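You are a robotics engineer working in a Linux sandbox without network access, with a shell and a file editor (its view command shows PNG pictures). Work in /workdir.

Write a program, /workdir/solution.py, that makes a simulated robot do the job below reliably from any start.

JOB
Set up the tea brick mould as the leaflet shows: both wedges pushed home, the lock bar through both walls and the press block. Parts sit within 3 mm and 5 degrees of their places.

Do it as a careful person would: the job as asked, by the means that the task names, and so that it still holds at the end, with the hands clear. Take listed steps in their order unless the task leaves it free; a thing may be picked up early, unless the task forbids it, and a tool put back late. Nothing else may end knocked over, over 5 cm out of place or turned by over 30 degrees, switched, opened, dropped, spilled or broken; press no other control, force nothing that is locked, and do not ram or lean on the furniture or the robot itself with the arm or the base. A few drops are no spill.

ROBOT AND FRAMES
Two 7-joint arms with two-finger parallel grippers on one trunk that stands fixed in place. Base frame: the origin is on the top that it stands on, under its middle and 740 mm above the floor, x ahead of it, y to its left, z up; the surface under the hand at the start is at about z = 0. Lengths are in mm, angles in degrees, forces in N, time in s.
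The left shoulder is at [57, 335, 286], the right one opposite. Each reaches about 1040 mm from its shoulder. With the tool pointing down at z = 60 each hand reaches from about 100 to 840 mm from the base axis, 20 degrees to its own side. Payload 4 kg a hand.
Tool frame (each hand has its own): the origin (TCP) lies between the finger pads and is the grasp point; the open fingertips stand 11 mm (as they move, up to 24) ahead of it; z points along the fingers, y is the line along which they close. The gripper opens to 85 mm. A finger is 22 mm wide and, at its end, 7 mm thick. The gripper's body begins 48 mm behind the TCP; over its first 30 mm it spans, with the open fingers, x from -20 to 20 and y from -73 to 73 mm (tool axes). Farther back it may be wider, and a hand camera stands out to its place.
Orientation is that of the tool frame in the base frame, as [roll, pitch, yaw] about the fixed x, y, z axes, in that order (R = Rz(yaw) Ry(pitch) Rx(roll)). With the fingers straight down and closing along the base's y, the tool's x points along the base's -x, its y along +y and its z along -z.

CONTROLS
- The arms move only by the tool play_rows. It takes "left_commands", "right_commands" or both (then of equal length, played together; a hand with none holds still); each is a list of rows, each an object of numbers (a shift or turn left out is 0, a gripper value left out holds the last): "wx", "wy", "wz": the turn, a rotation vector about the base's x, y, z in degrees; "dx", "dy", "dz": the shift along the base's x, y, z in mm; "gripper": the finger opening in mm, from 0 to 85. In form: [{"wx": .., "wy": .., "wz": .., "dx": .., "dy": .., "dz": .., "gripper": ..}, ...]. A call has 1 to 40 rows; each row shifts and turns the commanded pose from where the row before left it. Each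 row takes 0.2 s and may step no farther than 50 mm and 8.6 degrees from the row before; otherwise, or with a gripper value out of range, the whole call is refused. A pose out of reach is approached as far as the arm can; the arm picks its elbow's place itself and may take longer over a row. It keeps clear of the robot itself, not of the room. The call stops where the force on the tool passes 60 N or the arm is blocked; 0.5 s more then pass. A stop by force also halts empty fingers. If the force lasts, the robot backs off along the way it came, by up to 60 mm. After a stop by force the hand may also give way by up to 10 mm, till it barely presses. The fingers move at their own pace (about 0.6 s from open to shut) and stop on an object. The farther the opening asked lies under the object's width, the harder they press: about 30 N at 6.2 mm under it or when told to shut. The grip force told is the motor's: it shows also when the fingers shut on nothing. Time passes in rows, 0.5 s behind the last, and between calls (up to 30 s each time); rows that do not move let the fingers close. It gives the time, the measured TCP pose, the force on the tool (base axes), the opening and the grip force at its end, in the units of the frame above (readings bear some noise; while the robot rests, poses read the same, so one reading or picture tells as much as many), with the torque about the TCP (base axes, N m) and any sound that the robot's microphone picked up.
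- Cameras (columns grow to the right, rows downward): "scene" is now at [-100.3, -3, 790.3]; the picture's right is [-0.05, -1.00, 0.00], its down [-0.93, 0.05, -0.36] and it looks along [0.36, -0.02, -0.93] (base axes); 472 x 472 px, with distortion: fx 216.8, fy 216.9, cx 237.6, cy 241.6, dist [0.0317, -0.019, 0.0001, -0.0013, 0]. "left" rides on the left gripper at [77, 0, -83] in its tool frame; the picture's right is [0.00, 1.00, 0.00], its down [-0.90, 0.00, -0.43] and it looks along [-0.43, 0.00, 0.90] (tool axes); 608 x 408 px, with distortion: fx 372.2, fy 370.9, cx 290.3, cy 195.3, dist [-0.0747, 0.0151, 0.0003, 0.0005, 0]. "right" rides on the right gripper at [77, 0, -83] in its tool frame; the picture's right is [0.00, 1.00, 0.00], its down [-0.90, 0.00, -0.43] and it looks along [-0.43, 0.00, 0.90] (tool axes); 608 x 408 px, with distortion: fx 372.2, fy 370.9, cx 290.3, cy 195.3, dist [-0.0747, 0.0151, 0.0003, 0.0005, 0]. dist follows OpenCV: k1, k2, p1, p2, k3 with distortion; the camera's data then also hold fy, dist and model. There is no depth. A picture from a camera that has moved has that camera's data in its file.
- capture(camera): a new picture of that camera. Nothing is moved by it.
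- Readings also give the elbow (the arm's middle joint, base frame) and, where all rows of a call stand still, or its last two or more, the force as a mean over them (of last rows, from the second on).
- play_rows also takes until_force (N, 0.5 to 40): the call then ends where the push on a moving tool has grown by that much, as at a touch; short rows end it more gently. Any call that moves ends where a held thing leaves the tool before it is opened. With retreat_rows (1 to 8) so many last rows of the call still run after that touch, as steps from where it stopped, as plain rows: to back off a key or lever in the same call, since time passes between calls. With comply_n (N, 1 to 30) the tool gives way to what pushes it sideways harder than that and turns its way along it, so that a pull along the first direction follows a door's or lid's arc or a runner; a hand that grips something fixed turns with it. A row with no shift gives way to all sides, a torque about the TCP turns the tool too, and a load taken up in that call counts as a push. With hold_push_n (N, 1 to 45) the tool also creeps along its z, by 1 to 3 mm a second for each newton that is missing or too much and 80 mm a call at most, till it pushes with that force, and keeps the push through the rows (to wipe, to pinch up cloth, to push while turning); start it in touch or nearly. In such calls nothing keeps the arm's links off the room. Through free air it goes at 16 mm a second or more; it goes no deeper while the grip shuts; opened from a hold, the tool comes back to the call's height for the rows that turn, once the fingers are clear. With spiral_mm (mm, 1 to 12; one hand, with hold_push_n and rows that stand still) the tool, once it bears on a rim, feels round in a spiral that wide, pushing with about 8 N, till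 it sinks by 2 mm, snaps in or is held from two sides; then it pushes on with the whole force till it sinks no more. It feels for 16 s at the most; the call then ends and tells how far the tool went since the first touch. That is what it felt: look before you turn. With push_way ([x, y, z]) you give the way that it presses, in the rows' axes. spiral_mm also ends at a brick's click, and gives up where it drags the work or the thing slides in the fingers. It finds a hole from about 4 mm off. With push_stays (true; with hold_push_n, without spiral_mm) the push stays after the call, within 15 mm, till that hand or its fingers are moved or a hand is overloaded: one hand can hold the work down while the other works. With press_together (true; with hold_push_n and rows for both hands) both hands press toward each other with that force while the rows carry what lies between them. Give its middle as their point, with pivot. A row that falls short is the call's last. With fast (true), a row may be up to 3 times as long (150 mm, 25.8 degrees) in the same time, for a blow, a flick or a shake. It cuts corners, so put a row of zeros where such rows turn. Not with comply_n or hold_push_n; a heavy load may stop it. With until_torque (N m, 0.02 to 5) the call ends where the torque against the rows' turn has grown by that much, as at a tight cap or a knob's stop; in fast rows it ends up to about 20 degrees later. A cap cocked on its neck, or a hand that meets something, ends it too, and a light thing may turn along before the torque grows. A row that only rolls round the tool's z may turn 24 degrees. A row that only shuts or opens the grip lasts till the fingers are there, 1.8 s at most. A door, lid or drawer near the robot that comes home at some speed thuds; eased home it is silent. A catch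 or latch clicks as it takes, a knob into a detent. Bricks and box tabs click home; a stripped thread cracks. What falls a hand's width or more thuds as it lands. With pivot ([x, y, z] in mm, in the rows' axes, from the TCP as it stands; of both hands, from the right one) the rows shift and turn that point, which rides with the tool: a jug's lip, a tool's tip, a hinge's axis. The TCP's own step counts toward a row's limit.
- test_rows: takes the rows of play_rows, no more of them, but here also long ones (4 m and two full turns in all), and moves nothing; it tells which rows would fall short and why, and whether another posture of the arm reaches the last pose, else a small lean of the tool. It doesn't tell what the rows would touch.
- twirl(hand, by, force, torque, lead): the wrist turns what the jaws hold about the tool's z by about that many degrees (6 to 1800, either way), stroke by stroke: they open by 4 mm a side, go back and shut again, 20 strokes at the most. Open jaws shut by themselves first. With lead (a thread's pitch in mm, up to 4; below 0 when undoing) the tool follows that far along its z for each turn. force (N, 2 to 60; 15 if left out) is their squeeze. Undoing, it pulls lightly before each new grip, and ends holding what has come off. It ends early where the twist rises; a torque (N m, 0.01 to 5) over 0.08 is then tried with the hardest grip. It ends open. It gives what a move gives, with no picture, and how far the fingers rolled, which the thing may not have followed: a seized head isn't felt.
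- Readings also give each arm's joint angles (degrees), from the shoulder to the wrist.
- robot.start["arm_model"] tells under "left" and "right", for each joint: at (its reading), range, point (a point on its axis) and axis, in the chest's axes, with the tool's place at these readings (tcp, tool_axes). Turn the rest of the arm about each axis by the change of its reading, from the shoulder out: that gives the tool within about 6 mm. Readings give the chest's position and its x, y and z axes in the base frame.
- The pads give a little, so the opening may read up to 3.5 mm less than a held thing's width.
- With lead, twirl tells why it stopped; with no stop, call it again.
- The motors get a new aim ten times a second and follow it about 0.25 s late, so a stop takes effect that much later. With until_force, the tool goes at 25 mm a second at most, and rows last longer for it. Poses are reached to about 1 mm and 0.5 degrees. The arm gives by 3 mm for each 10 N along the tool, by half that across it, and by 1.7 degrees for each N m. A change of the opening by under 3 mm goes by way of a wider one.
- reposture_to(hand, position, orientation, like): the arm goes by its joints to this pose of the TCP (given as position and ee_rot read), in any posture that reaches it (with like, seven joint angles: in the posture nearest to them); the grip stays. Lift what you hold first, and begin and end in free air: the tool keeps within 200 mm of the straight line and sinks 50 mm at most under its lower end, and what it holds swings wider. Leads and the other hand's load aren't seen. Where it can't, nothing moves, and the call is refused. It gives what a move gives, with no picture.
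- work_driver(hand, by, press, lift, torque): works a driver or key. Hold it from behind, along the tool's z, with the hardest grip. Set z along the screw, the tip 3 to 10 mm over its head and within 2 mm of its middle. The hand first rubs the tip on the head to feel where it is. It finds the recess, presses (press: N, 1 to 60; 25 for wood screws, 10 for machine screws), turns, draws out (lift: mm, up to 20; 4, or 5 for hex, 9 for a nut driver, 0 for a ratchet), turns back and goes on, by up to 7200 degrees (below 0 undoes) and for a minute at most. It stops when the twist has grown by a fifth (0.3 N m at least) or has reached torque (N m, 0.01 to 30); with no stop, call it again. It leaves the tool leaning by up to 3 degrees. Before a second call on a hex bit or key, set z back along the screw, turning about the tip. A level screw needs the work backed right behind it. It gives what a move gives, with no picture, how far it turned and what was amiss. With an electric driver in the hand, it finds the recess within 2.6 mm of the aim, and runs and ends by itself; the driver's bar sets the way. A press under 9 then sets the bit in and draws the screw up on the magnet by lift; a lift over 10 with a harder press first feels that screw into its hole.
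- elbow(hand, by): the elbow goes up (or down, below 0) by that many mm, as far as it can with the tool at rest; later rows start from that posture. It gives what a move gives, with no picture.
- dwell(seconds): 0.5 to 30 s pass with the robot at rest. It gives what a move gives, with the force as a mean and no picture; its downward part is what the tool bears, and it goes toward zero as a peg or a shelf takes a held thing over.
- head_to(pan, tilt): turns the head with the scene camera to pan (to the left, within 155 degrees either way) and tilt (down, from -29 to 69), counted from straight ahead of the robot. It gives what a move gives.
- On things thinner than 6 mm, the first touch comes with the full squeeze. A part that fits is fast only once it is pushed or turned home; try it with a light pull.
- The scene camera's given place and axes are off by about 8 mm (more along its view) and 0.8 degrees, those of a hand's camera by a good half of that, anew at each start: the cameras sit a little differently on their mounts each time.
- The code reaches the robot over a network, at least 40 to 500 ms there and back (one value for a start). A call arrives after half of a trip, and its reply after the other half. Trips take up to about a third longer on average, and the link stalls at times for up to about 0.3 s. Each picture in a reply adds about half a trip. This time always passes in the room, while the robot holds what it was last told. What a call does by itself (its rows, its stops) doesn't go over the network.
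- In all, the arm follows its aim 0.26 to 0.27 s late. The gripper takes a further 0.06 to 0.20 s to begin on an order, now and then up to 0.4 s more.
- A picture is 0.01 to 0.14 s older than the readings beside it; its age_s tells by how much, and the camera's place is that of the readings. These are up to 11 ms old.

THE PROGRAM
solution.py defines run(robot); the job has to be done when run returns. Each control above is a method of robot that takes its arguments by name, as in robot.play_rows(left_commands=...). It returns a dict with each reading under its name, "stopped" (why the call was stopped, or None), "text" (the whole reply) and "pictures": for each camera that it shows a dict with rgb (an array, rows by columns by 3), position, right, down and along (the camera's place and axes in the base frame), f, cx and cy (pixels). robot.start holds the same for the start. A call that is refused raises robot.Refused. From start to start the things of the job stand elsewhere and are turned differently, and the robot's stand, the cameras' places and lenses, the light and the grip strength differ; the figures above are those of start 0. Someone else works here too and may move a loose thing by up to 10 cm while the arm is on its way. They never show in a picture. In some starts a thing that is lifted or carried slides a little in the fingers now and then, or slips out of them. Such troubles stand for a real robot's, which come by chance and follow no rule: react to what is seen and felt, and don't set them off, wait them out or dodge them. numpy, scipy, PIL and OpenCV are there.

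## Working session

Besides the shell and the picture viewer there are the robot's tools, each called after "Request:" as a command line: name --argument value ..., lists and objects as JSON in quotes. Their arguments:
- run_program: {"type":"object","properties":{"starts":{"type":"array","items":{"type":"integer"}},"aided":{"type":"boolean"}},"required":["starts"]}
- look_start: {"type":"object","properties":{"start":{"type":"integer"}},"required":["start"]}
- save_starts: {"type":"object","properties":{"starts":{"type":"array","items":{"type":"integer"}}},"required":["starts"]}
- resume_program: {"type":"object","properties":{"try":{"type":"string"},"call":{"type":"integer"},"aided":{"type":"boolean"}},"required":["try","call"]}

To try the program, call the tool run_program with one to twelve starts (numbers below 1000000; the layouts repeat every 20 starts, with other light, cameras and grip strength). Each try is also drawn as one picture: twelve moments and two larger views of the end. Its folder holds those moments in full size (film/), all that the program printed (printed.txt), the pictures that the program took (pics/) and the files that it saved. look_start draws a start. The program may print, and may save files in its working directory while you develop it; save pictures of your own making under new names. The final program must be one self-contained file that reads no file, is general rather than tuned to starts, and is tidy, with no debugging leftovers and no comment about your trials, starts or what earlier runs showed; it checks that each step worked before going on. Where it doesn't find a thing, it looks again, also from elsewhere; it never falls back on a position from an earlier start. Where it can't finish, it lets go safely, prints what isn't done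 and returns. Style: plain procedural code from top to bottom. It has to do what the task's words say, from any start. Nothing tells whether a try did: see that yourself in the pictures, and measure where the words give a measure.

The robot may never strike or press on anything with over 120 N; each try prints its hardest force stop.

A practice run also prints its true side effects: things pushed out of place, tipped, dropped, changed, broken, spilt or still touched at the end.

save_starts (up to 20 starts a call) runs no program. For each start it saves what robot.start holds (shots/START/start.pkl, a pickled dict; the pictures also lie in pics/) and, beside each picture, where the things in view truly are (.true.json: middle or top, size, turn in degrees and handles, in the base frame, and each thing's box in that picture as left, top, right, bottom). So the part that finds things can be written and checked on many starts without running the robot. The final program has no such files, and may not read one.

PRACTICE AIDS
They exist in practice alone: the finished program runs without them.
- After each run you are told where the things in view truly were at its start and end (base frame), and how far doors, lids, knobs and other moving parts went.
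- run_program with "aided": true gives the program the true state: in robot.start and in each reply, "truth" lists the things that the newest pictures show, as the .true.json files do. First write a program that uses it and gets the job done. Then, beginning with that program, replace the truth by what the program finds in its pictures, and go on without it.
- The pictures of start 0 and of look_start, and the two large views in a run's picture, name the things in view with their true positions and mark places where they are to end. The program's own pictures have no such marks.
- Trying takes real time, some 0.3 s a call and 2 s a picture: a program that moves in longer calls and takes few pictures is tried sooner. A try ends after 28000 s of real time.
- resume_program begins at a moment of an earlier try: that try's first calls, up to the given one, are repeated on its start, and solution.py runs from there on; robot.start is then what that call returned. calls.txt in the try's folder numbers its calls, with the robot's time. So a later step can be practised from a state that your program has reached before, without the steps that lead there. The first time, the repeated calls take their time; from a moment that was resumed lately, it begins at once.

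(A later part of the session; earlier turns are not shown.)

View /workdir/pics/leaf_all.png

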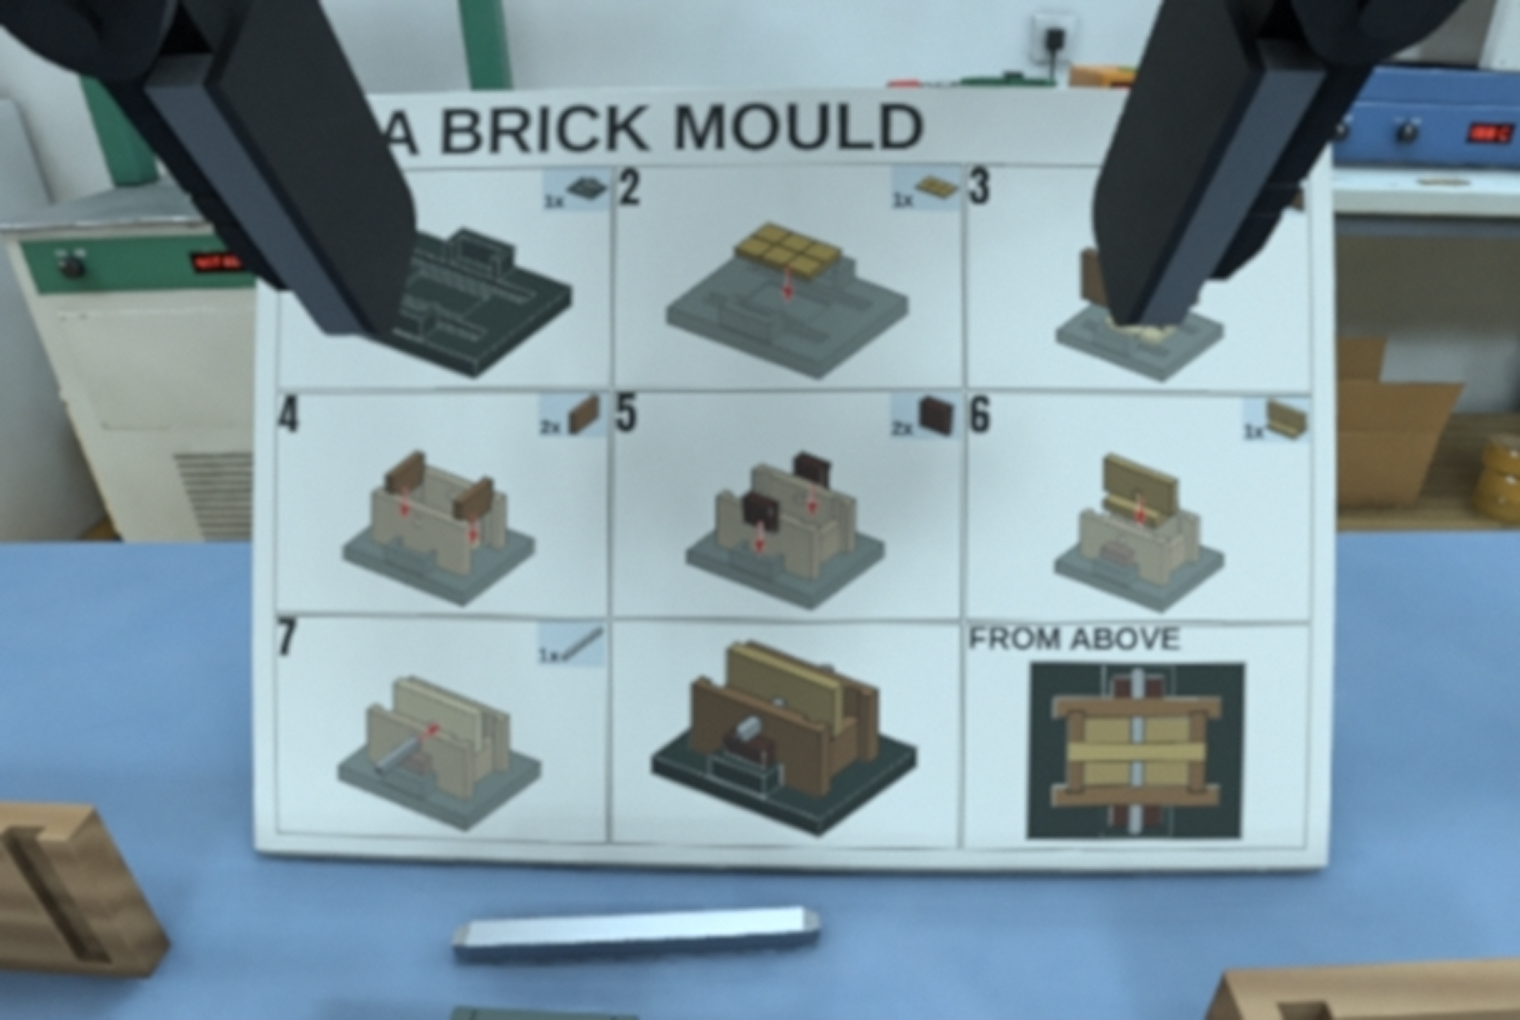

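View /workdir/pics/leaf0.png

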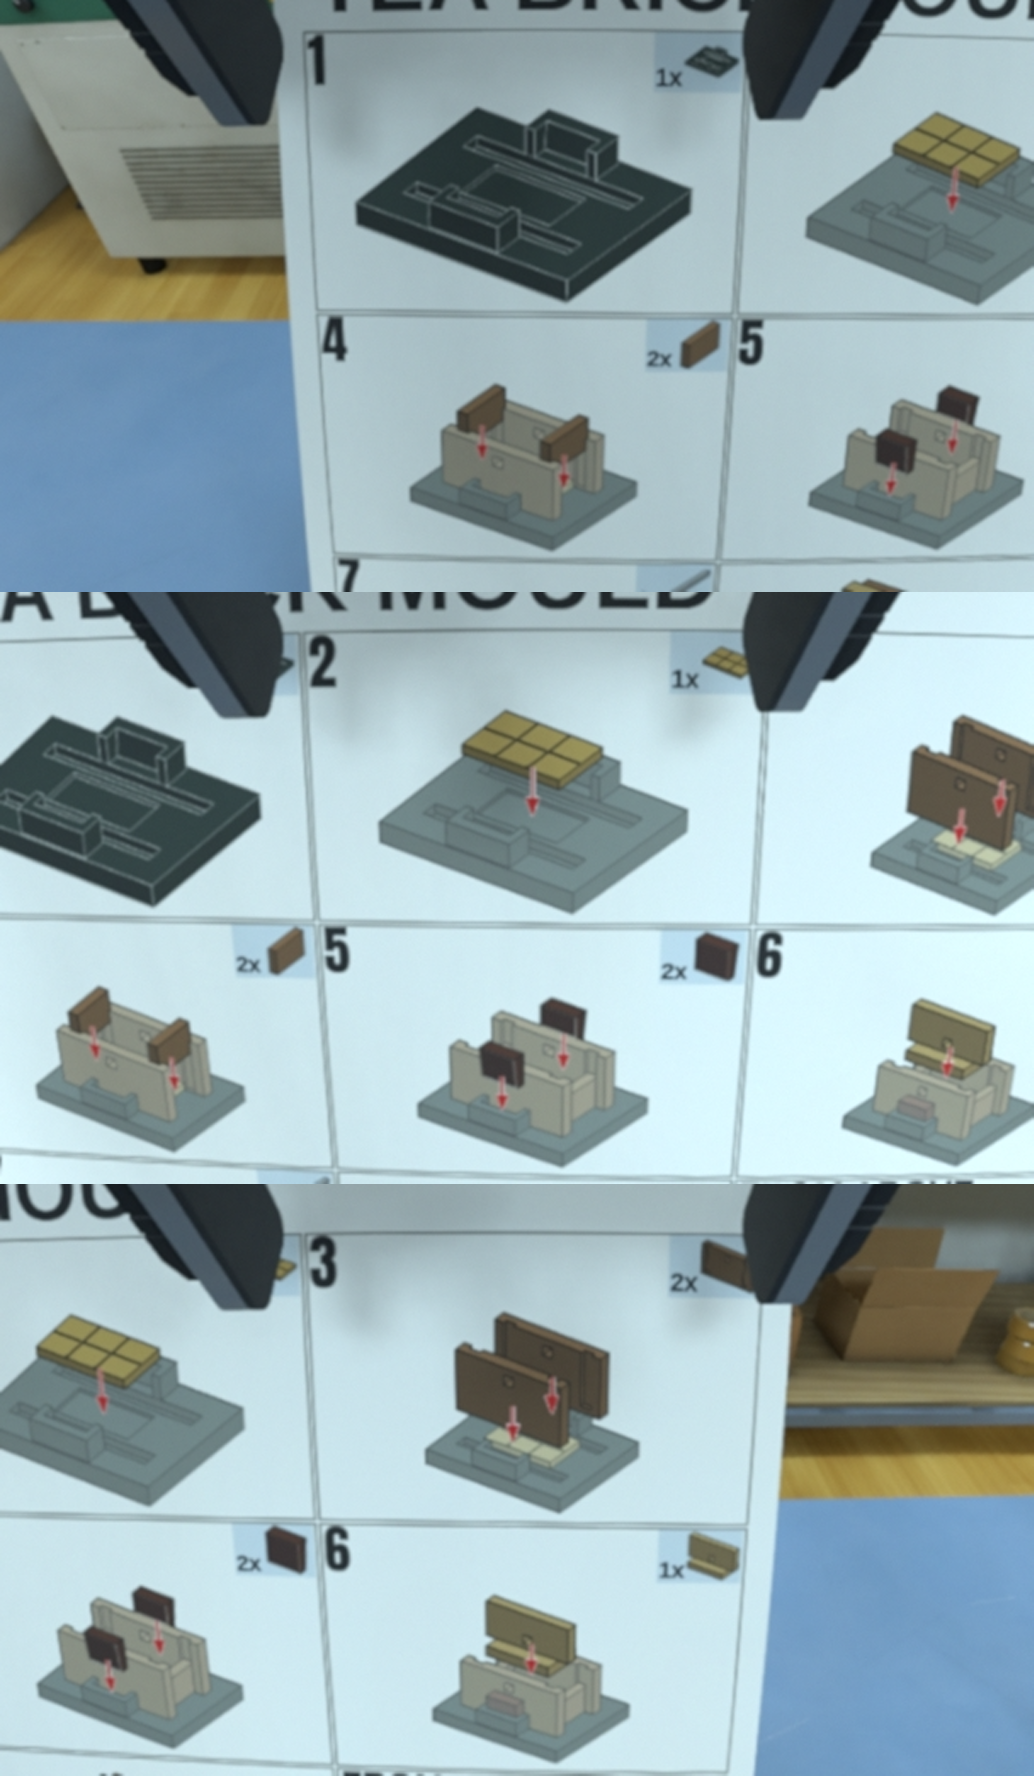

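View /workdir/pics/leaf1.png

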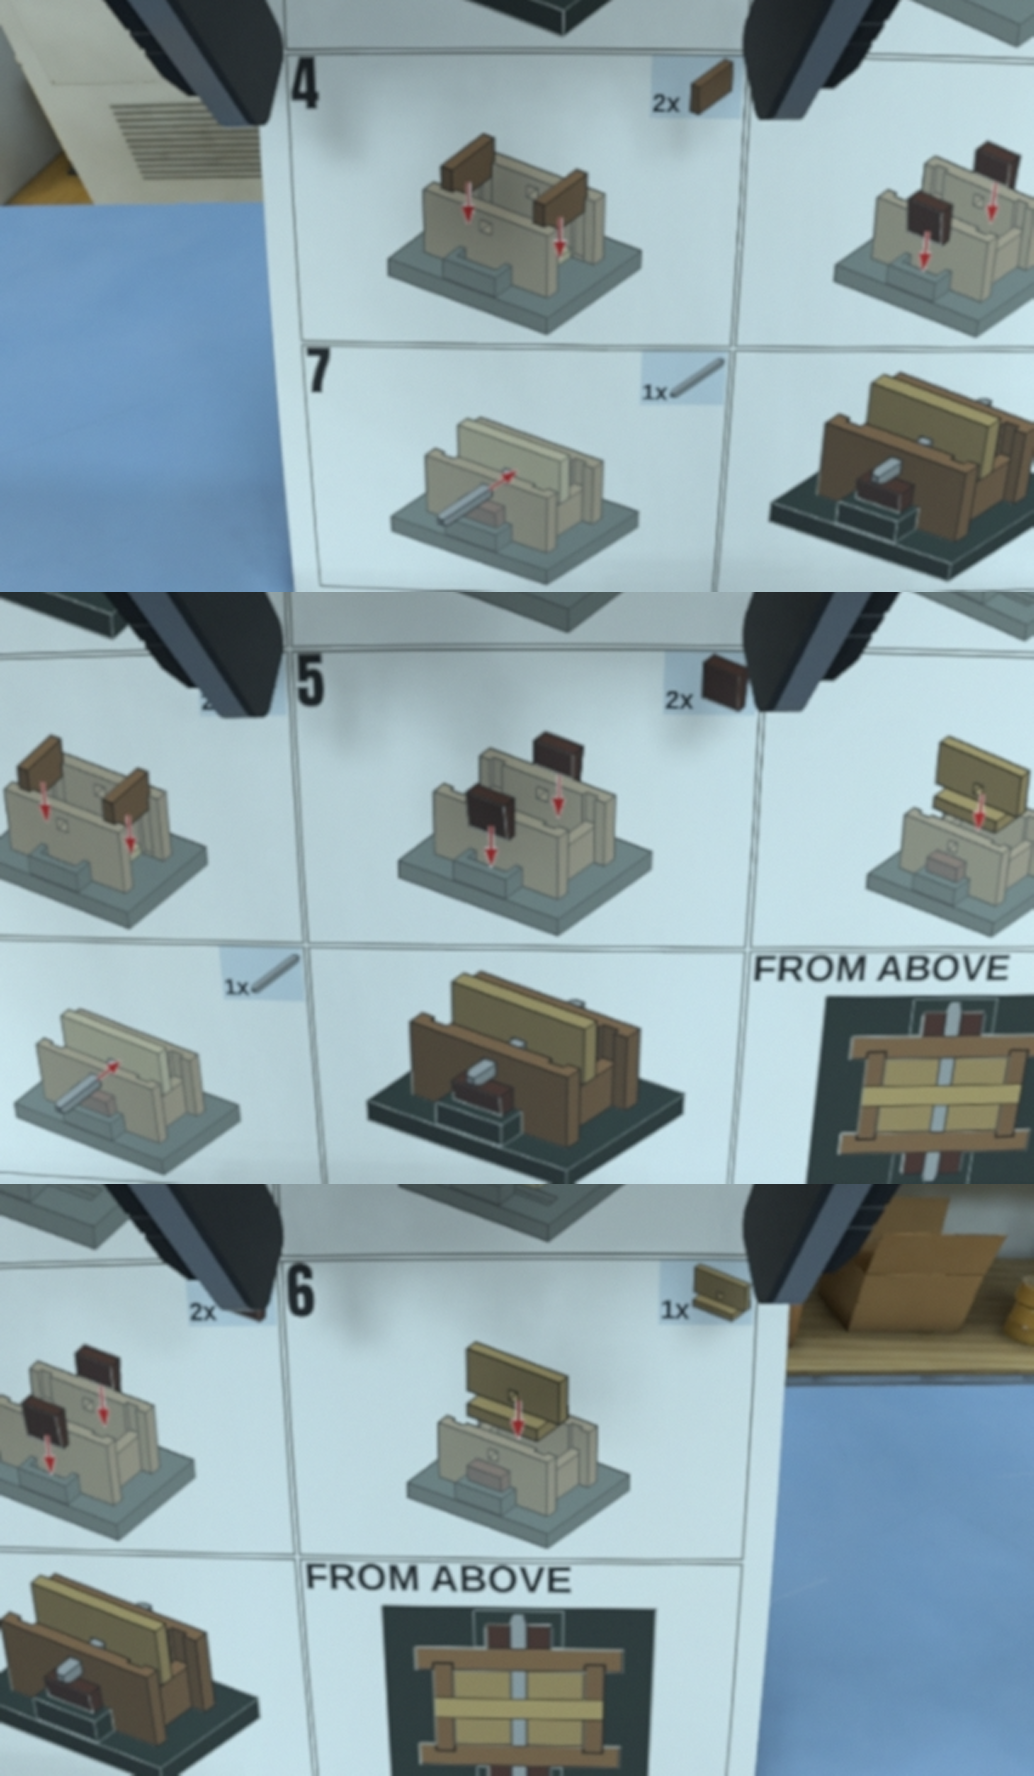

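View /workdir/pics/leaf2.png

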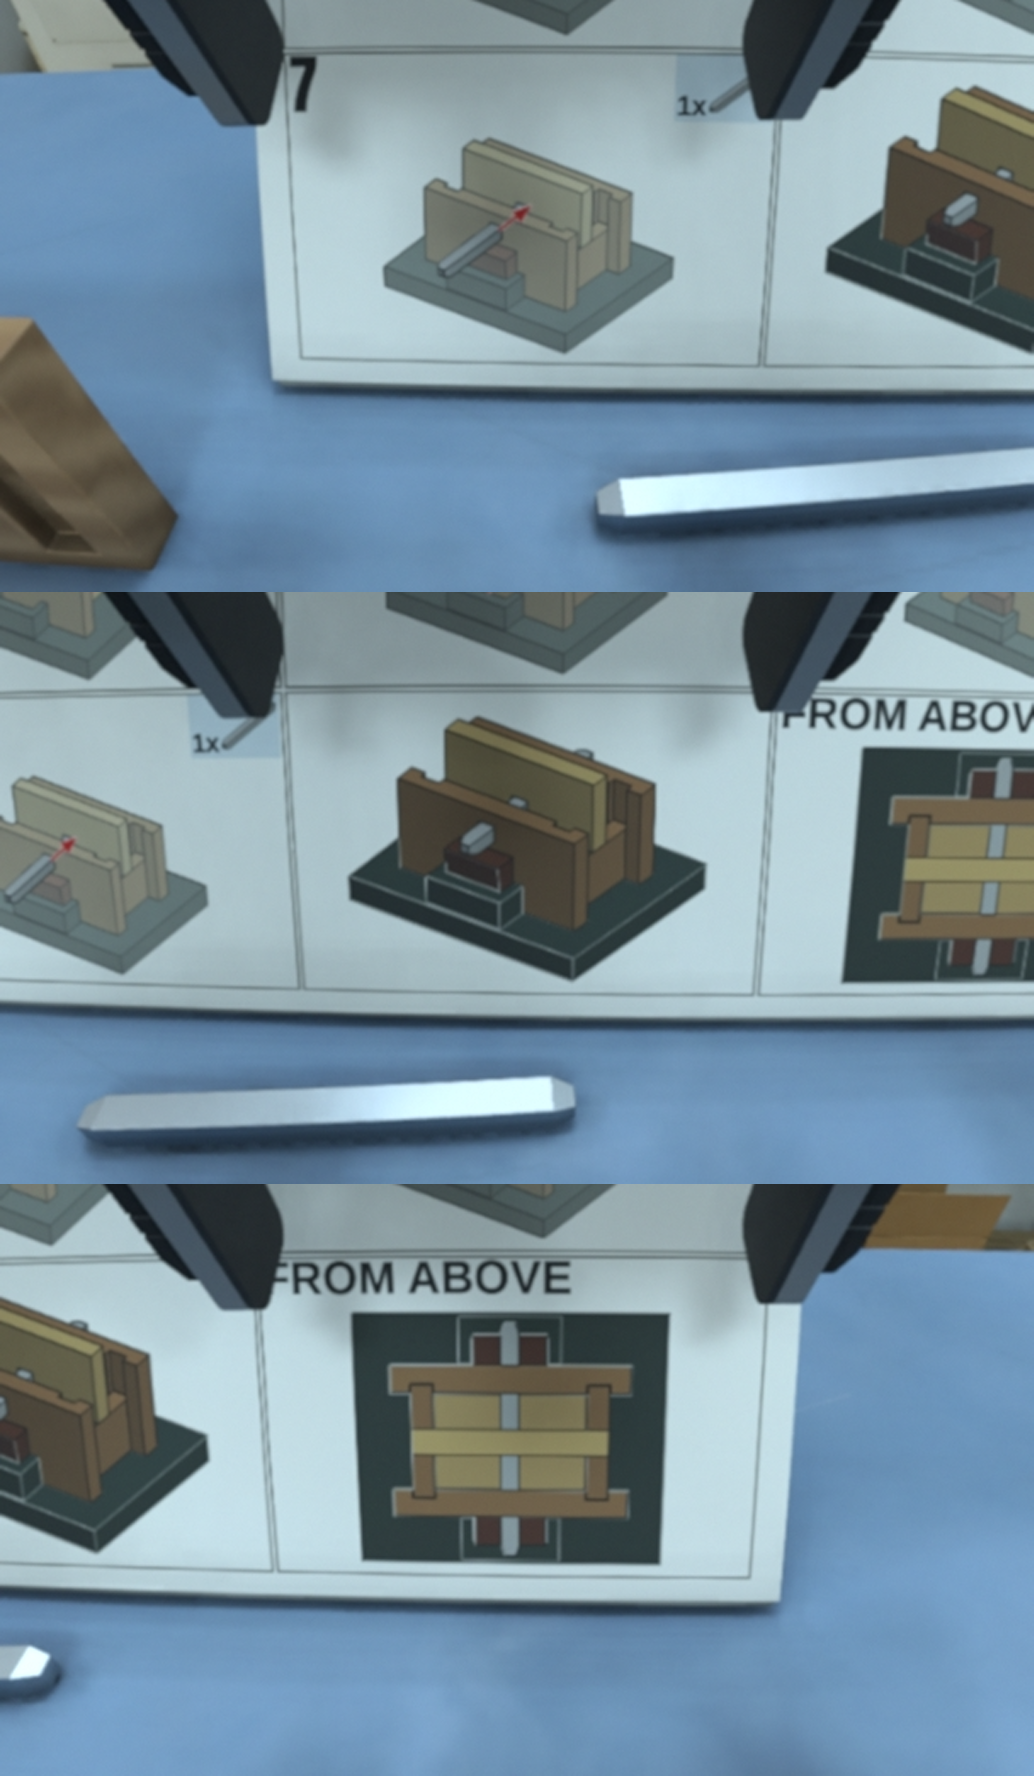

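View /workdir/pics/bed.png

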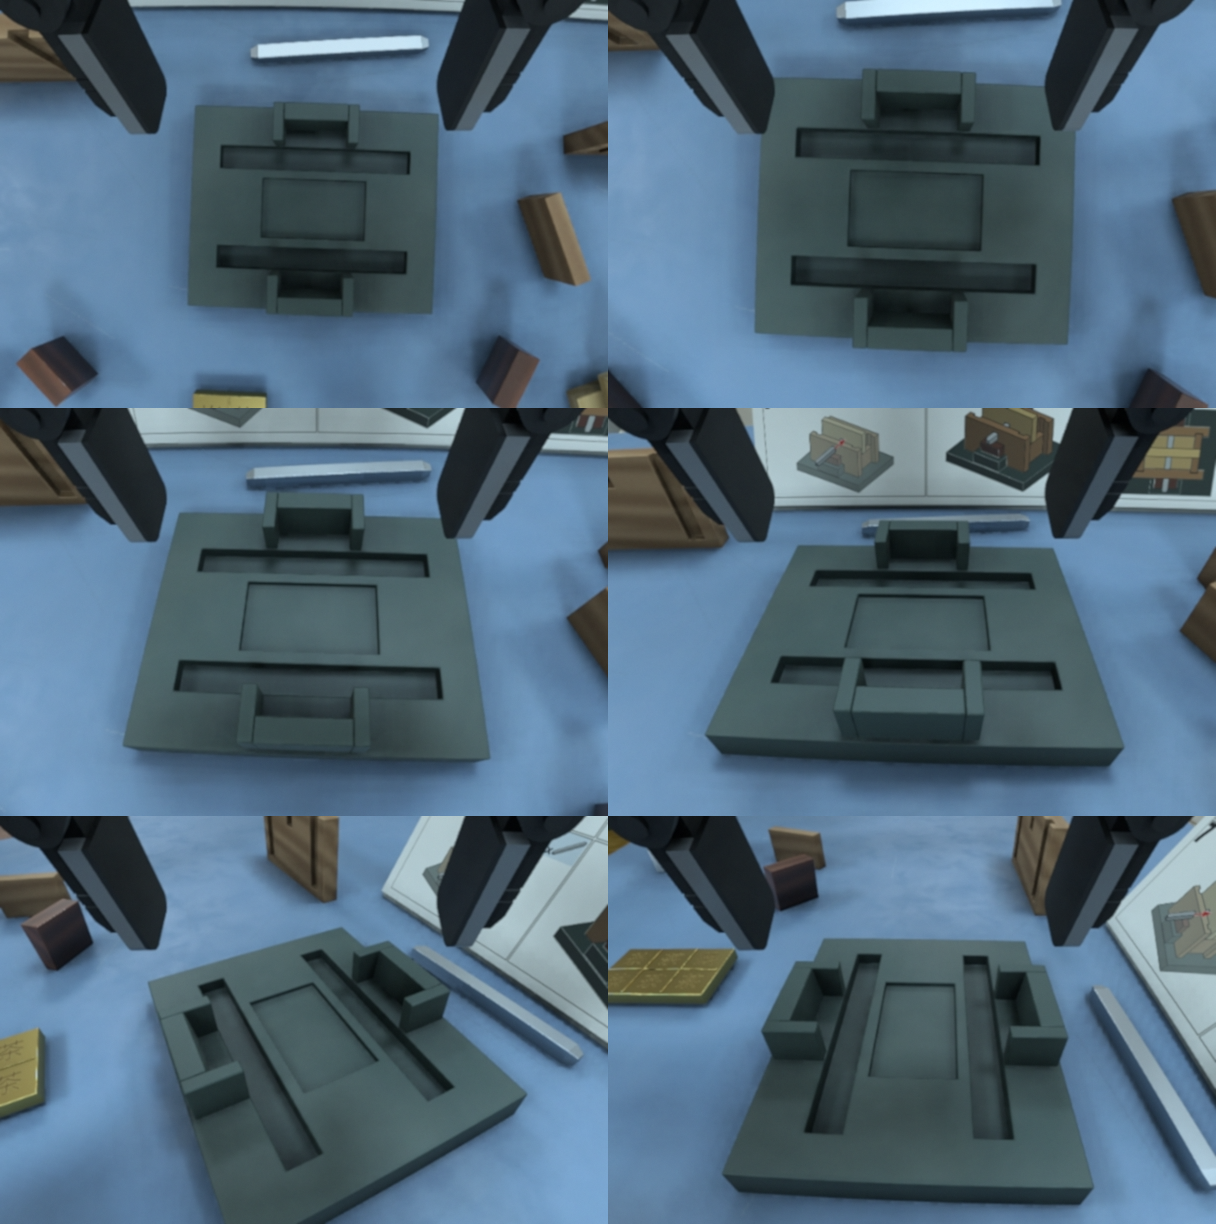

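```bash
cd /workdir; cat > dev/lib0.py <<'E'
import numpy as np, pickle, json
from scipy.spatial.transform import Rotation as Rot
S = {}
CMD = {}
SHOTS = []
def pose(hand):
    r = S['r']
    return np.array(r[hand+'_position'], float), Rot.from_euler('xyz', r[hand+'_ee_rot'], degrees=True).as_matrix()
def init(robot):
    S['r'] = robot.start
    for h in ('left', 'right'): CMD[h] = pose(h)
def down(yaw=0, pitch=0):
    return (Rot.from_euler('z', yaw, degrees=True)*Rot.from_euler('y', -pitch, degrees=True)).as_matrix() @ np.diag([-1., 1, -1])
def rows_to(p0, R0, p, R, step=45, turn=8):
    w = Rot.from_matrix(R @ R0.T).as_rotvec(degrees=True)
    d = np.array(p, float) - p0
    n = int(max(1, np.ceil(np.linalg.norm(d)/step), np.ceil(np.linalg.norm(w)/turn)))
    return [dict(dx=d[0]/n, dy=d[1]/n, dz=d[2]/n, wx=w[0]/n, wy=w[1]/n, wz=w[2]/n) for _ in range(n)]
def go(robot, hand, p, R, grip=None, step=45, rest=3, **kw):
    p0, R0 = CMD[hand]
    rows = rows_to(p0, R0, p, R, step) + [dict(dx=0) for _ in range(rest)]
    if grip is not None:
        for r in rows: r['gripper'] = grip
    while rows:
        r = robot.play_rows(**{hand+'_commands': rows[:40]}, **kw)
        S['r'] = r
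        rows = rows[40:]
    CMD[hand] = (np.array(p, float), R)
    p1, R1 = pose(hand)
    print('go', hand, np.round(p,1), 'err', np.round(p1-p,2), np.round(Rot.from_matrix(R1@R.T).as_rotvec(degrees=True),2), r['stopped'], r[hand+'_joint angles'], r['time'])
    return r
def look(robot, hand, target, R, dist, tag=''):
    al = R @ np.array([-0.4313, 0, 0.9022])
    cam = np.array(target, float) - al*dist
    go(robot, hand, cam - R @ np.array([77, 0, -83.]), R)
    r = robot.dwell(seconds=0.5); S['r'] = r
    p1, R1 = pose(hand)
    print('   after dwell', np.round(p1-CMD[hand][0],2))
    c = robot.capture(camera=hand)
    SHOTS.append(dict(tag=tag, hand=hand, pic=c['pictures'][hand], pose=pose(hand), joints=r[hand+'_joint angles']))
    return c
E
cat dev/lib0.py > solution.py; cat >> solution.py <<'E'
def run(robot):
    init(robot)
    go(robot, 'left', [330, 400, 320], down())
    go(robot, 'right', [300, -60, 320], down(0, 0))
    for a, p, d in ((0,-25,220),(0,0,200),(0,20,200),(60,20,200),(90,20,200),(90,-25,200),(-30,10,200),(120,0,200)):
        look(robot, 'right', [311, 29, 20], down(a, p), d, 'bed')
    for a, p, d in ((116,20,190),(116,-25,190),(116,0,190),(64,20,170),(16,20,180)):
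        look(robot, 'right', [196, -103, 19], down(a, p), d-25, 'wedge')
    for a, p, d in ((106,25,190),(106,-25,190),(60,20,190),(16,15,190)):
        look(robot, 'right', [138, -200, 35], down(a, p), d, 'block')
    for a, p, d in ((20,15,160),(110,15,160),(60,-25,160)):
        look(robot, 'right', [289, -139, 20], down(a, p), d, 'short')
    for a, p, d in ((0,30,190),(0,-25,190),(45,20,190),(90,15,200), (-40,15,190)):
        look(robot, 'right', [358, -226, 40], down(a, p), d, 'long')
    go(robot, 'right', [330, -400, 320], down())
    go(robot, 'left', [300, 200, 250], down())
    for a, p, d in ((0,-25,150),(-45,0,150),(-90,20,150)):
        look(robot, 'left', [136, 92, 6], down(a, p), d, 'plate')
    for a, p, d in ((-137,20,160),(-90,20,160),(-47,20,160),(-47,-25,160),(43,20,160)):
        look(robot, 'left', [200, 209, 19], down(a, p), d, 'wedge')
    for a, p, d in ((0,-25,220),(0,0,200),(-60,20,200),(-90,20,200),(-90,-25,200)):
        look(robot, 'left', [311, 29, 20], down(a, p), d, 'bed')
    for a, p, d in ((0,0,180),(-40,10,180)):
        look(robot, 'left', [429, 8, 5], down(a, p), d, 'bar')
    pickle.dump(SHOTS, open('shots.pkl', 'wb'))
E
```

```text
(no output)
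```

Request:
run_program --starts '[1]' --aided true

```text
start 1: the program ran to its end; ended at 180 s after 124 calls; force stops 0; side effects: none; picture: runs/004_start1/film.png
truly, at the start (base frame, mm): iron mould bed middle [311.0, 29.0, 19.0], turned -93.0 degrees; brass pattern plate middle [136.0, 92.0, 6.0], turned -2.0 degrees; long mould wall middle [419.0, 245.0, 36.0], turned -91.0 degrees; short mould wall middle [178.0, 307.0, 18.0], turned 63.0 degrees; dark wedge middle [200.0, 209.0, 19.0], turned -137.0 degrees; long mould wall middle [358.0, -226.0, 36.0], turned -90.0 degrees; short mould wall middle [289.0, -139.0, 18.0], turned 110.0 degrees; dark wedge middle [196.0, -103.0, 19.0], turned -26.0 degrees; press block middle [138.0, -200.0, 31.0], turned 16.0 degrees; steel lock bar middle [429.0, 8.0, 5.0], turned 3.0 degrees; brick mould leaflet middle [555.0, -46.0, 133.0], turned -92.0 degrees
truly, at the end (base frame, mm): iron mould bed middle [327.0, 23.0, 19.0], turned -97.0 degrees; brass pattern plate middle [136.0, 92.0, 6.0], turned -2.0 degrees; long mould wall middle [419.0, 245.0, 36.0], turned -91.0 degrees; short mould wall middle [178.0, 307.0, 18.0], turned 63.0 degrees; dark wedge middle [200.0, 209.0, 19.0], turned -137.0 degrees; long mould wall middle [358.0, -226.0, 36.0], turned -90.0 degrees; short mould wall middle [289.0, -139.0, 18.0], turned 110.0 degrees; dark wedge middle [196.0, -103.0, 19.0], turned -26.0 degrees; press block middle [138.0, -200.0, 31.0], turned 16.0 degrees; steel lock bar middle [429.0, 8.0, 5.0], turned 3.0 degrees; brick mould leaflet middle [588.0, -51.0, 133.0], turned -90.0 degrees; flask collar middle [350.0, -485.0, 15.0], turned -90.0 degrees; grip sleeve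 middle [255.0, -565.0, 28.0], turned -90.0 degrees; bamboo flask cap middle [375.0, -585.0, 17.0], turned -90.0 degrees
 left [144.7  83.3  58.3] err [-1.    0.4   1.07] [-0.21  0.07  0.1 ] None [-105.8, -24.1, -169.0, 139.6, -15.7, 17.2, 175.8] 130.2
   after dwell [-1.    0.5   0.97]
go left [136.   98.3  59.4] err [  4.9  -11.93   1.22] [15.03  5.36 35.37] None [-109.7, -22.3, -175.4, 144.2, -8.3, 9.3, 176.4] 132.9
   after dwell [  5.   -11.83   1.02]
go left [209.9 218.2  79.4] err [ -63.15 -122.59  -16.79] [17.11 -2.9  78.58] None [-111.1, -21.6, -175.5, 144.9, -3.4, 9.7, 176.5] 135.5
   after dwell [ -63.25 -122.59  -16.79]
go left [200.  222.5  79.4] err [ -62.5  -123.07  -16.79] [13.79 10.34 78.31] None [-91.8, -23.1, -157.7, 143.1, -19.3, 14.5, 142.3] 139.6
   after dwell [ -62.4  -123.17  -16.69]
go left [190.8 218.9  79.4] err [ -63.31 -123.65  -17.29] [ 3.02 16.97 78.41] None [-78.4, -26.8, -143.1, 139.6, -31.6, 22.9, 110.2] 143.8
   after dwell [ -63.31 -123.65  -17.29]
go left [222.6 184.7  71.2] err [ -62.52 -123.74  -17.23] [ 42.83 -26.21  62.73] None [-102.6, -56.1, -151.0, 94.8, -21.5, 82.1, 112.3] 148.0
   after dwell [ -62.52 -123.84  -17.13]
go left [190.1 199.8  79.4] err [ -62.45 -124.01  -16.39] [-16.62   3.27  78.59] None [-68.4, -37.6, -119.6, 133.9, -51.7, 43.6, 46.2] 153.5
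   after dwell [ -62.45 -124.01  -16.39]
go left [343.6  29.  132.2] err [ -63.3  -125.8   -17.12] [48.52 13.68 62.83] None [-123.1, -62.4, -148.6, 62.0, -45.6, 106.1, 78.3] 158.1
   after dwell [ -63.4  -125.8   -17.12]
go left [301.7  29.  117.4] err [ -47.24 -125.2   -10.94] [24.   22.16 75.95] None [-111.3, -53.6, -143.2, 77.2, -42.6, 89.3, 78.2] 161.1
   after dwell [ -47.04 -125.4   -10.94]
go left [290.   65.4 108.4] err [ -35.39 -161.7    -1.8 ] [ 33.68  33.23 136.68] None [-111.0, -53.5, -143.1, 77.2, -42.3, 89.0, 78.3] 163.6
   after dwell [ -35.39 -161.8    -1.8 ]
go left [311.   71.  108.4] err [ -56.5  -166.63   -2.1 ] [ 46.99  26.58 163.92] None [-111.0, -53.5, -143.1, 77.1, -42.1, 89.1, 78.7] 166.2
   after dwell [ -56.5  -166.63   -2.2 ]
go left [311.   -3.8 112.2] err [-56.5  -91.81  -6.02] [ 36.96 -36.06 152.65] None [-111.0, -53.5, -143.1, 77.1, -42.1, 89.1, 78.7] 168.8
   after dwell [-56.5  -91.81  -6.02]
go left [428.4   8.   84.4] err [-54.67 -90.4   -4.8 ] [-31.97  37.29 153.37] None [-101.8, -43.2, -133.6, 125.3, -115.8, 38.9, 78.4] 174.1
   after dwell [-54.67 -90.4   -4.8 ]
go left [418.   17.3  83.1] err [-54.46 -91.76  -5.18] [-20.23  65.79 145.67] None [-116.4, -48.8, -131.7, 121.9, -101.3, 66.9, 115.9] 178.3
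   after dwell [-54.46 -91.76  -5.08]
```

```bash
cd /workdir; ls runs/004_start1; cut -c1-200 runs/004_start1/printed.txt | head -64
```

```text
calls.txt
film
film.png
pics
printed.txt
shots.pkl
solution.py
go left [330 400 320] err [ 0.  -0.4  2. ] [ 0. -0. -0.] None [-97.3, 21.0, -105.2, 105.8, 20.6, 80.6, 167.5] 4.4
go right [300 -60 320] err [-0.7 -0.6  2.5] [-0.  0. -0.] None [19.6, 9.7, -33.9, 94.7, 5.5, 77.2, 125.7] 6.5
go right [343.6  29.  132.2] err [ 0.5  -0.6   1.38] [-0.18 -0.    0.18] None [24.2, 47.7, -30.8, 80.1, 3.9, 73.9, 129.0] 8.9
   after dwell [ 0.5  -0.6   1.58]
go right [301.7  29.  117.4] err [-1.24 -1.2   1.06] [-0.2  0.2  0.1] None [39.6, 32.5, -23.7, 104.3, 17.1, 47.1, 108.3] 12.6
   after dwell [-1.24 -1.2   0.96]
go right [269.   29.  108.4] err [ 0.03 -0.5  -0.8 ] [-0.19 -0.    0.13] None [75.0, 27.8, 1.6, 117.8, 34.8, 33.7, 77.4] 16.2
   after dwell [ 0.03 -0.5  -0.9 ]
go right [290.   -7.4 108.4] err [-0.79 -0.2  -0.1 ] [-0.09 -0.16 -0.17] None [32.0, 23.2, -26.2, 131.8, 50.2, 10.9, 137.0] 20.8
   after dwell [-0.79 -0.2  -0.1 ]
go right [311.  -13.  108.4] err [ 0.    0.13 -1.1 ] [-0.1  -0.09 -0.03] None [-3.0, 41.2, -63.1, 124.6, 56.0, 27.9, 172.9] 24.6
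   after dwell [ 0.    0.13 -1.  ]
go right [311.   61.8 112.2] err [ 1.3  -1.09  0.18] [ 0.1   0.18 -0.08] None [40.0, 60.1, -53.1, 73.0, 45.6, 94.2, 175.5] 28.8
   after dwell [ 1.3  -1.09  0.18]
go right [288.4  42.  114.4] err [-0.45  0.78 -0.45] [ 0.12 -0.19 -0.07] None [47.4, 34.6, -26.7, 103.8, 32.6, 51.2, 57.6] 34.9
   after dwell [-0.45  0.88 -0.45]
go right [315.6  21.  117.4] err [-2.23  0.62 -0.54] [ 0.32 -0.17 -1.9 ] None [18.4, 92.1, -117.7, 104.0, 85.4, 117.1, 175.2] 42.3
   after dwell [-2.23  0.62 -0.44]
go right [ 203.5 -118.3   82.9] err [-1.77  3.02 -0.09] [-0.07  0.38 -1.56] None [-6.2, 95.4, -120.6, 144.7, 76.0, 93.5, 154.9] 46.2
   after dwell [-1.57  3.12  0.01]
go right [181.5 -73.2  76.2] err [-2.48  0.43  0.47] [ 0.6  -0.82 -1.74] None [35.6, 74.3, -86.7, 117.2, 63.3, 100.5, 142.7] 50.4
   after dwell [-2.58  0.33  0.37]
go right [193.4 -97.8  84.9] err [-1.04  0.26  0.54] [ 0.04 -0.09 -1.7 ] None [11.6, 75.5, -102.8, 135.2, 70.9, 88.6, 146.1] 54.2
   after dwell [-0.94  0.26  0.64]
go right [ 194.8 -105.5   68.9] err [-2.39  5.99  8.92] [-10.22   0.6   23.84] None [3.7, 53.8, -86.0, 145.0, 81.2, 55.0, 120.3] 58.1
   after dwell [-2.49  5.99  8.82]
go right [ 186.5 -105.7   75.9] err [-2.08  5.83  9.22] [-6.67  8.08 23.99] None [16.3, 48.1, -82.9, 143.7, 76.5, 59.2, 65.4] 62.5
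   after dwell [-2.08  5.83  9.22]
go right [ 149.5 -240.2  113. ] err [ 33.16 135.53 -26.24] [-15.95   2.02 -61.02] None [14.6, 49.4, -85.8, 144.8, 76.8, 60.6, 69.1] 65.0
   after dwell [ 33.16 135.63 -26.34]
go right [ 128.9 -168.4  117.2] err [ 34.36 133.69 -25.62] [ -2.45 -45.08 -44.14] None [59.4, 66.0, -57.1, 95.2, 48.9, 103.1, 92.1] 69.4
   after dwell [ 34.46 133.69 -25.52]
go right [ 120.6 -230.2  116.4] err [ 35.14 134.92 -24.59] [-12.27   8.17 -61.21] None [31.9, 37.1, -64.9, 133.8, 54.4, 52.3, 42.5] 73.9
   after dwell [ 35.14 134.92 -24.69]
go right [ 111.4 -207.6  119.1] err [ 34.49 134.22 -24.92] [ -8.38  12.72 -61.15] None [31.5, 38.5, -56.9, 123.6, 36.9, 52.8, 23.0] 78.1
   after dwell [ 34.59 134.22 -24.92]
go right [ 281.3 -141.8   81.3] err [ 33.57 135.89 -25.63] [ -9.43  12.34 -61.06] None [24.9, 53.2, -50.4, 99.0, 45.2, 64.6, 46.0] 82.0
   after dwell [ 33.57 135.89 -25.73]
go right [ 291.8 -146.7   81.3] err [ 34.81 134.67 -25.13] [-12.16  -8.92 -61.1 ] None [18.8, 54.4, -63.5, 114.7, 72.6, 63.0, 108.7] 87.4
   after dwell [ 34.81 134.67 -25.13]
go right [ 305.6 -110.3   72.2] err [ 29.61 137.37 -21.03] [-33.77 -28.64 -43.21] None [46.0, 77.3, -41.1, 48.1, 39.9, 113.6, 106.2] 92.0
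   after dwell [ 29.61 137.37 -21.03]
go right [ 309.5 -226.   114.1] err [ 32.79 133.3  -25.6 ] [ 11.43  14.54 -60.32] None [27.7, 33.3, -31.5, 116.9, 42.1, 46.1, 30.3] 96.9
   after dwell [ 32.79 133.2  -25.7 ]
go right [ 390.9 -226.   122.2] err [ 34.32 134.   -24.52] [-43.03  14.75 -43.97] None [11.7, 71.9, -41.8, 52.9, 17.6, 108.6, 77.5] 101.3
   after dwell [ 34.22 134.   -24.42]
go right [ 333.3 -250.7  121.4] err [ 34.37 134.57 -25.09] [ -9.93  11.01 -61.25] None [8.7, 38.5, -49.6, 115.3, 49.4, 53.5, 76.4] 105.9
   after dwell [ 34.37 134.57 -25.19]
go right [ 358.  -260.2  131.7] err [ 34.7  133.96 -26.22] [-14.65  -4.47 -61.34] None [0.7, 41.5, -59.6, 116.6, 59.5, 57.6, 115.2] 110.0
   after dwell [ 34.8  133.96 -26.12]
go right [ 336.8 -208.2  124.1] err [ 34.99 134.42 -24.02] [  5.95  14.1  -61.04] None [13.9, 40.8, -34.6, 99.6, 19.2, 57.6, 24.4] 116.4
   after dwell [ 34.99 134.42 -24.02]
go right [ 330 -400  320] err [ 37.1 137.2 -24.1] [-19.97  14.74 -58.04] None [-17.7, 27.5, -50.9, 88.5, 17.1, 97.7, 85.4] 120.7
go left [300 200 250] err [ 1.3 -0.5  1.9] [ 0. -0. -0.] None [-77.8, -3.6, -99.5, 116.7, -4.0, 62.8, 160.1] 123.2
go left [169.3  92.   48.2] err [-0.27  3.8   0.17] [ 0.27  0.1  -0.13] None [-126.4, -36.3, -162.0, 127.1, -36.3, 45.7, 175.0] 125.8
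   after dwell [-0.27  3.7   0.17]
go left [144.7  83.3  58.3] err [-1.    0.4   1.07] [-0.21  0.07  0.1 ] None [-105.8, -24.1, -169.0, 139.6, -15.7, 17.2, 175.8] 130.2
   after dwell [-1.    0.5   0.97]
go left [136.   98.3  59.4] err [  4.9  -11.93   1.22] [15.03  5.36 35.37] None [-109.7, -22.3, -175.4, 144.2, -8.3, 9.3, 176.4] 132.9
   after dwell [  5.   -11.83   1.02]
go left [209.9 218.2  79.4] err [ -63.15 -122.59  -16.79] [17.11 -2.9  78.58] None [-111.1, -21.6, -175.5, 144.9, -3.4, 9.7, 176.5] 135.5
   after dwell [ -63.25 -122.59  -16.79]
go left [200.  222.5  79.4] err [ -62.5  -123.07  -16.79] [13.79 10.34 78.31] None [-91.8, -23.1, -157.7, 143.1, -19.3, 14.5, 142.3] 139.6
   after dwell [ -62.4  -123.17  -16.69]
```

View /workdir/runs/004_start1/film.png

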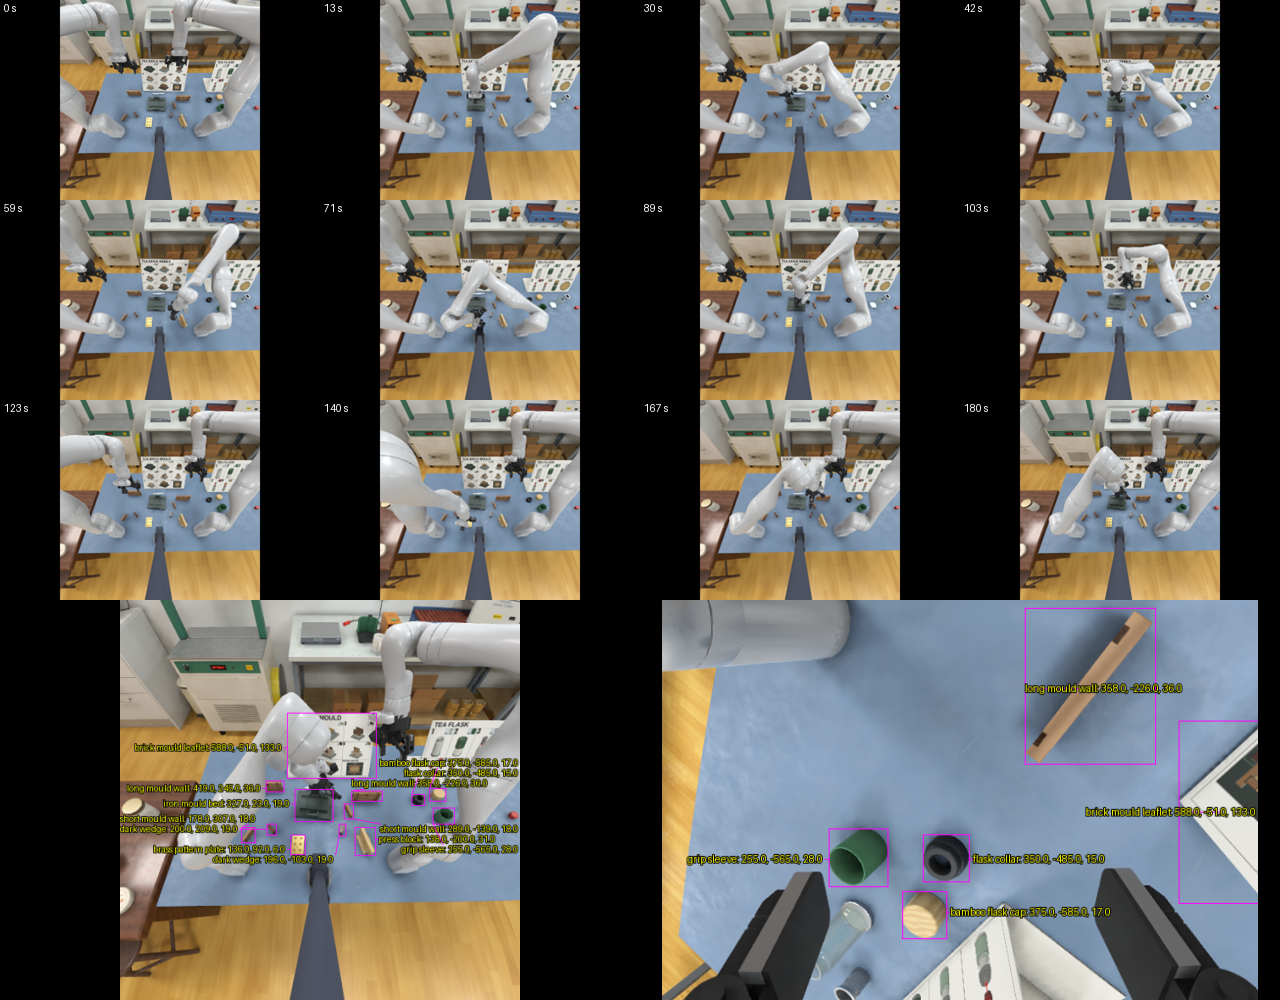

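```bash
cd /workdir; python - <<'E'
import cv2,glob,numpy as np,pickle
S=pickle.load(open('runs/004_start1/shots.pkl','rb'))
print([(i,s['tag']) for i,s in enumerate(S)])
def sheet(idx,name,cols=3):
    ims=[]
    for i in idx:
        im=S[i]['pic']['rgb'][::-1,::-1,::-1].copy(); cv2.putText(im,str(i),(5,25),0,0.8,(0,0,255),2); ims.append(im)
    while len(ims)%cols: ims.append(ims[0]*0)
    cv2.imwrite(name,np.vstack([np.hstack(ims[i:i+cols]) for i in range(0,len(ims),cols)]))
sheet([8,9,10,11,12,13,20,21,23,25,26,27],'pics/s1.png')
E
```

```text
[(0, 'bed'), (1, 'bed'), (2, 'bed'), (3, 'bed'), (4, 'bed'), (5, 'bed'), (6, 'bed'), (7, 'bed'), (8, 'wedge'), (9, 'wedge'), (10, 'wedge'), (11, 'wedge'), (12, 'wedge'), (13, 'block'), (14, 'block'), (15, 'block'), (16, 'block'), (17, 'short'), (18, 'short'), (19, 'short'), (20, 'long'), (21, 'long'), (22, 'long'), (23, 'long'), (24, 'long'), (25, 'plate'), (26, 'plate'), (27, 'plate'), (28, 'wedge'), (29, 'wedge'), (30, 'wedge'), (31, 'wedge'), (32, 'wedge'), (33, 'bed'), (34, 'bed'), (35, 'bed'), (36, 'bed'), (37, 'bed'), (38, 'bar'), (39, 'bar')]
```

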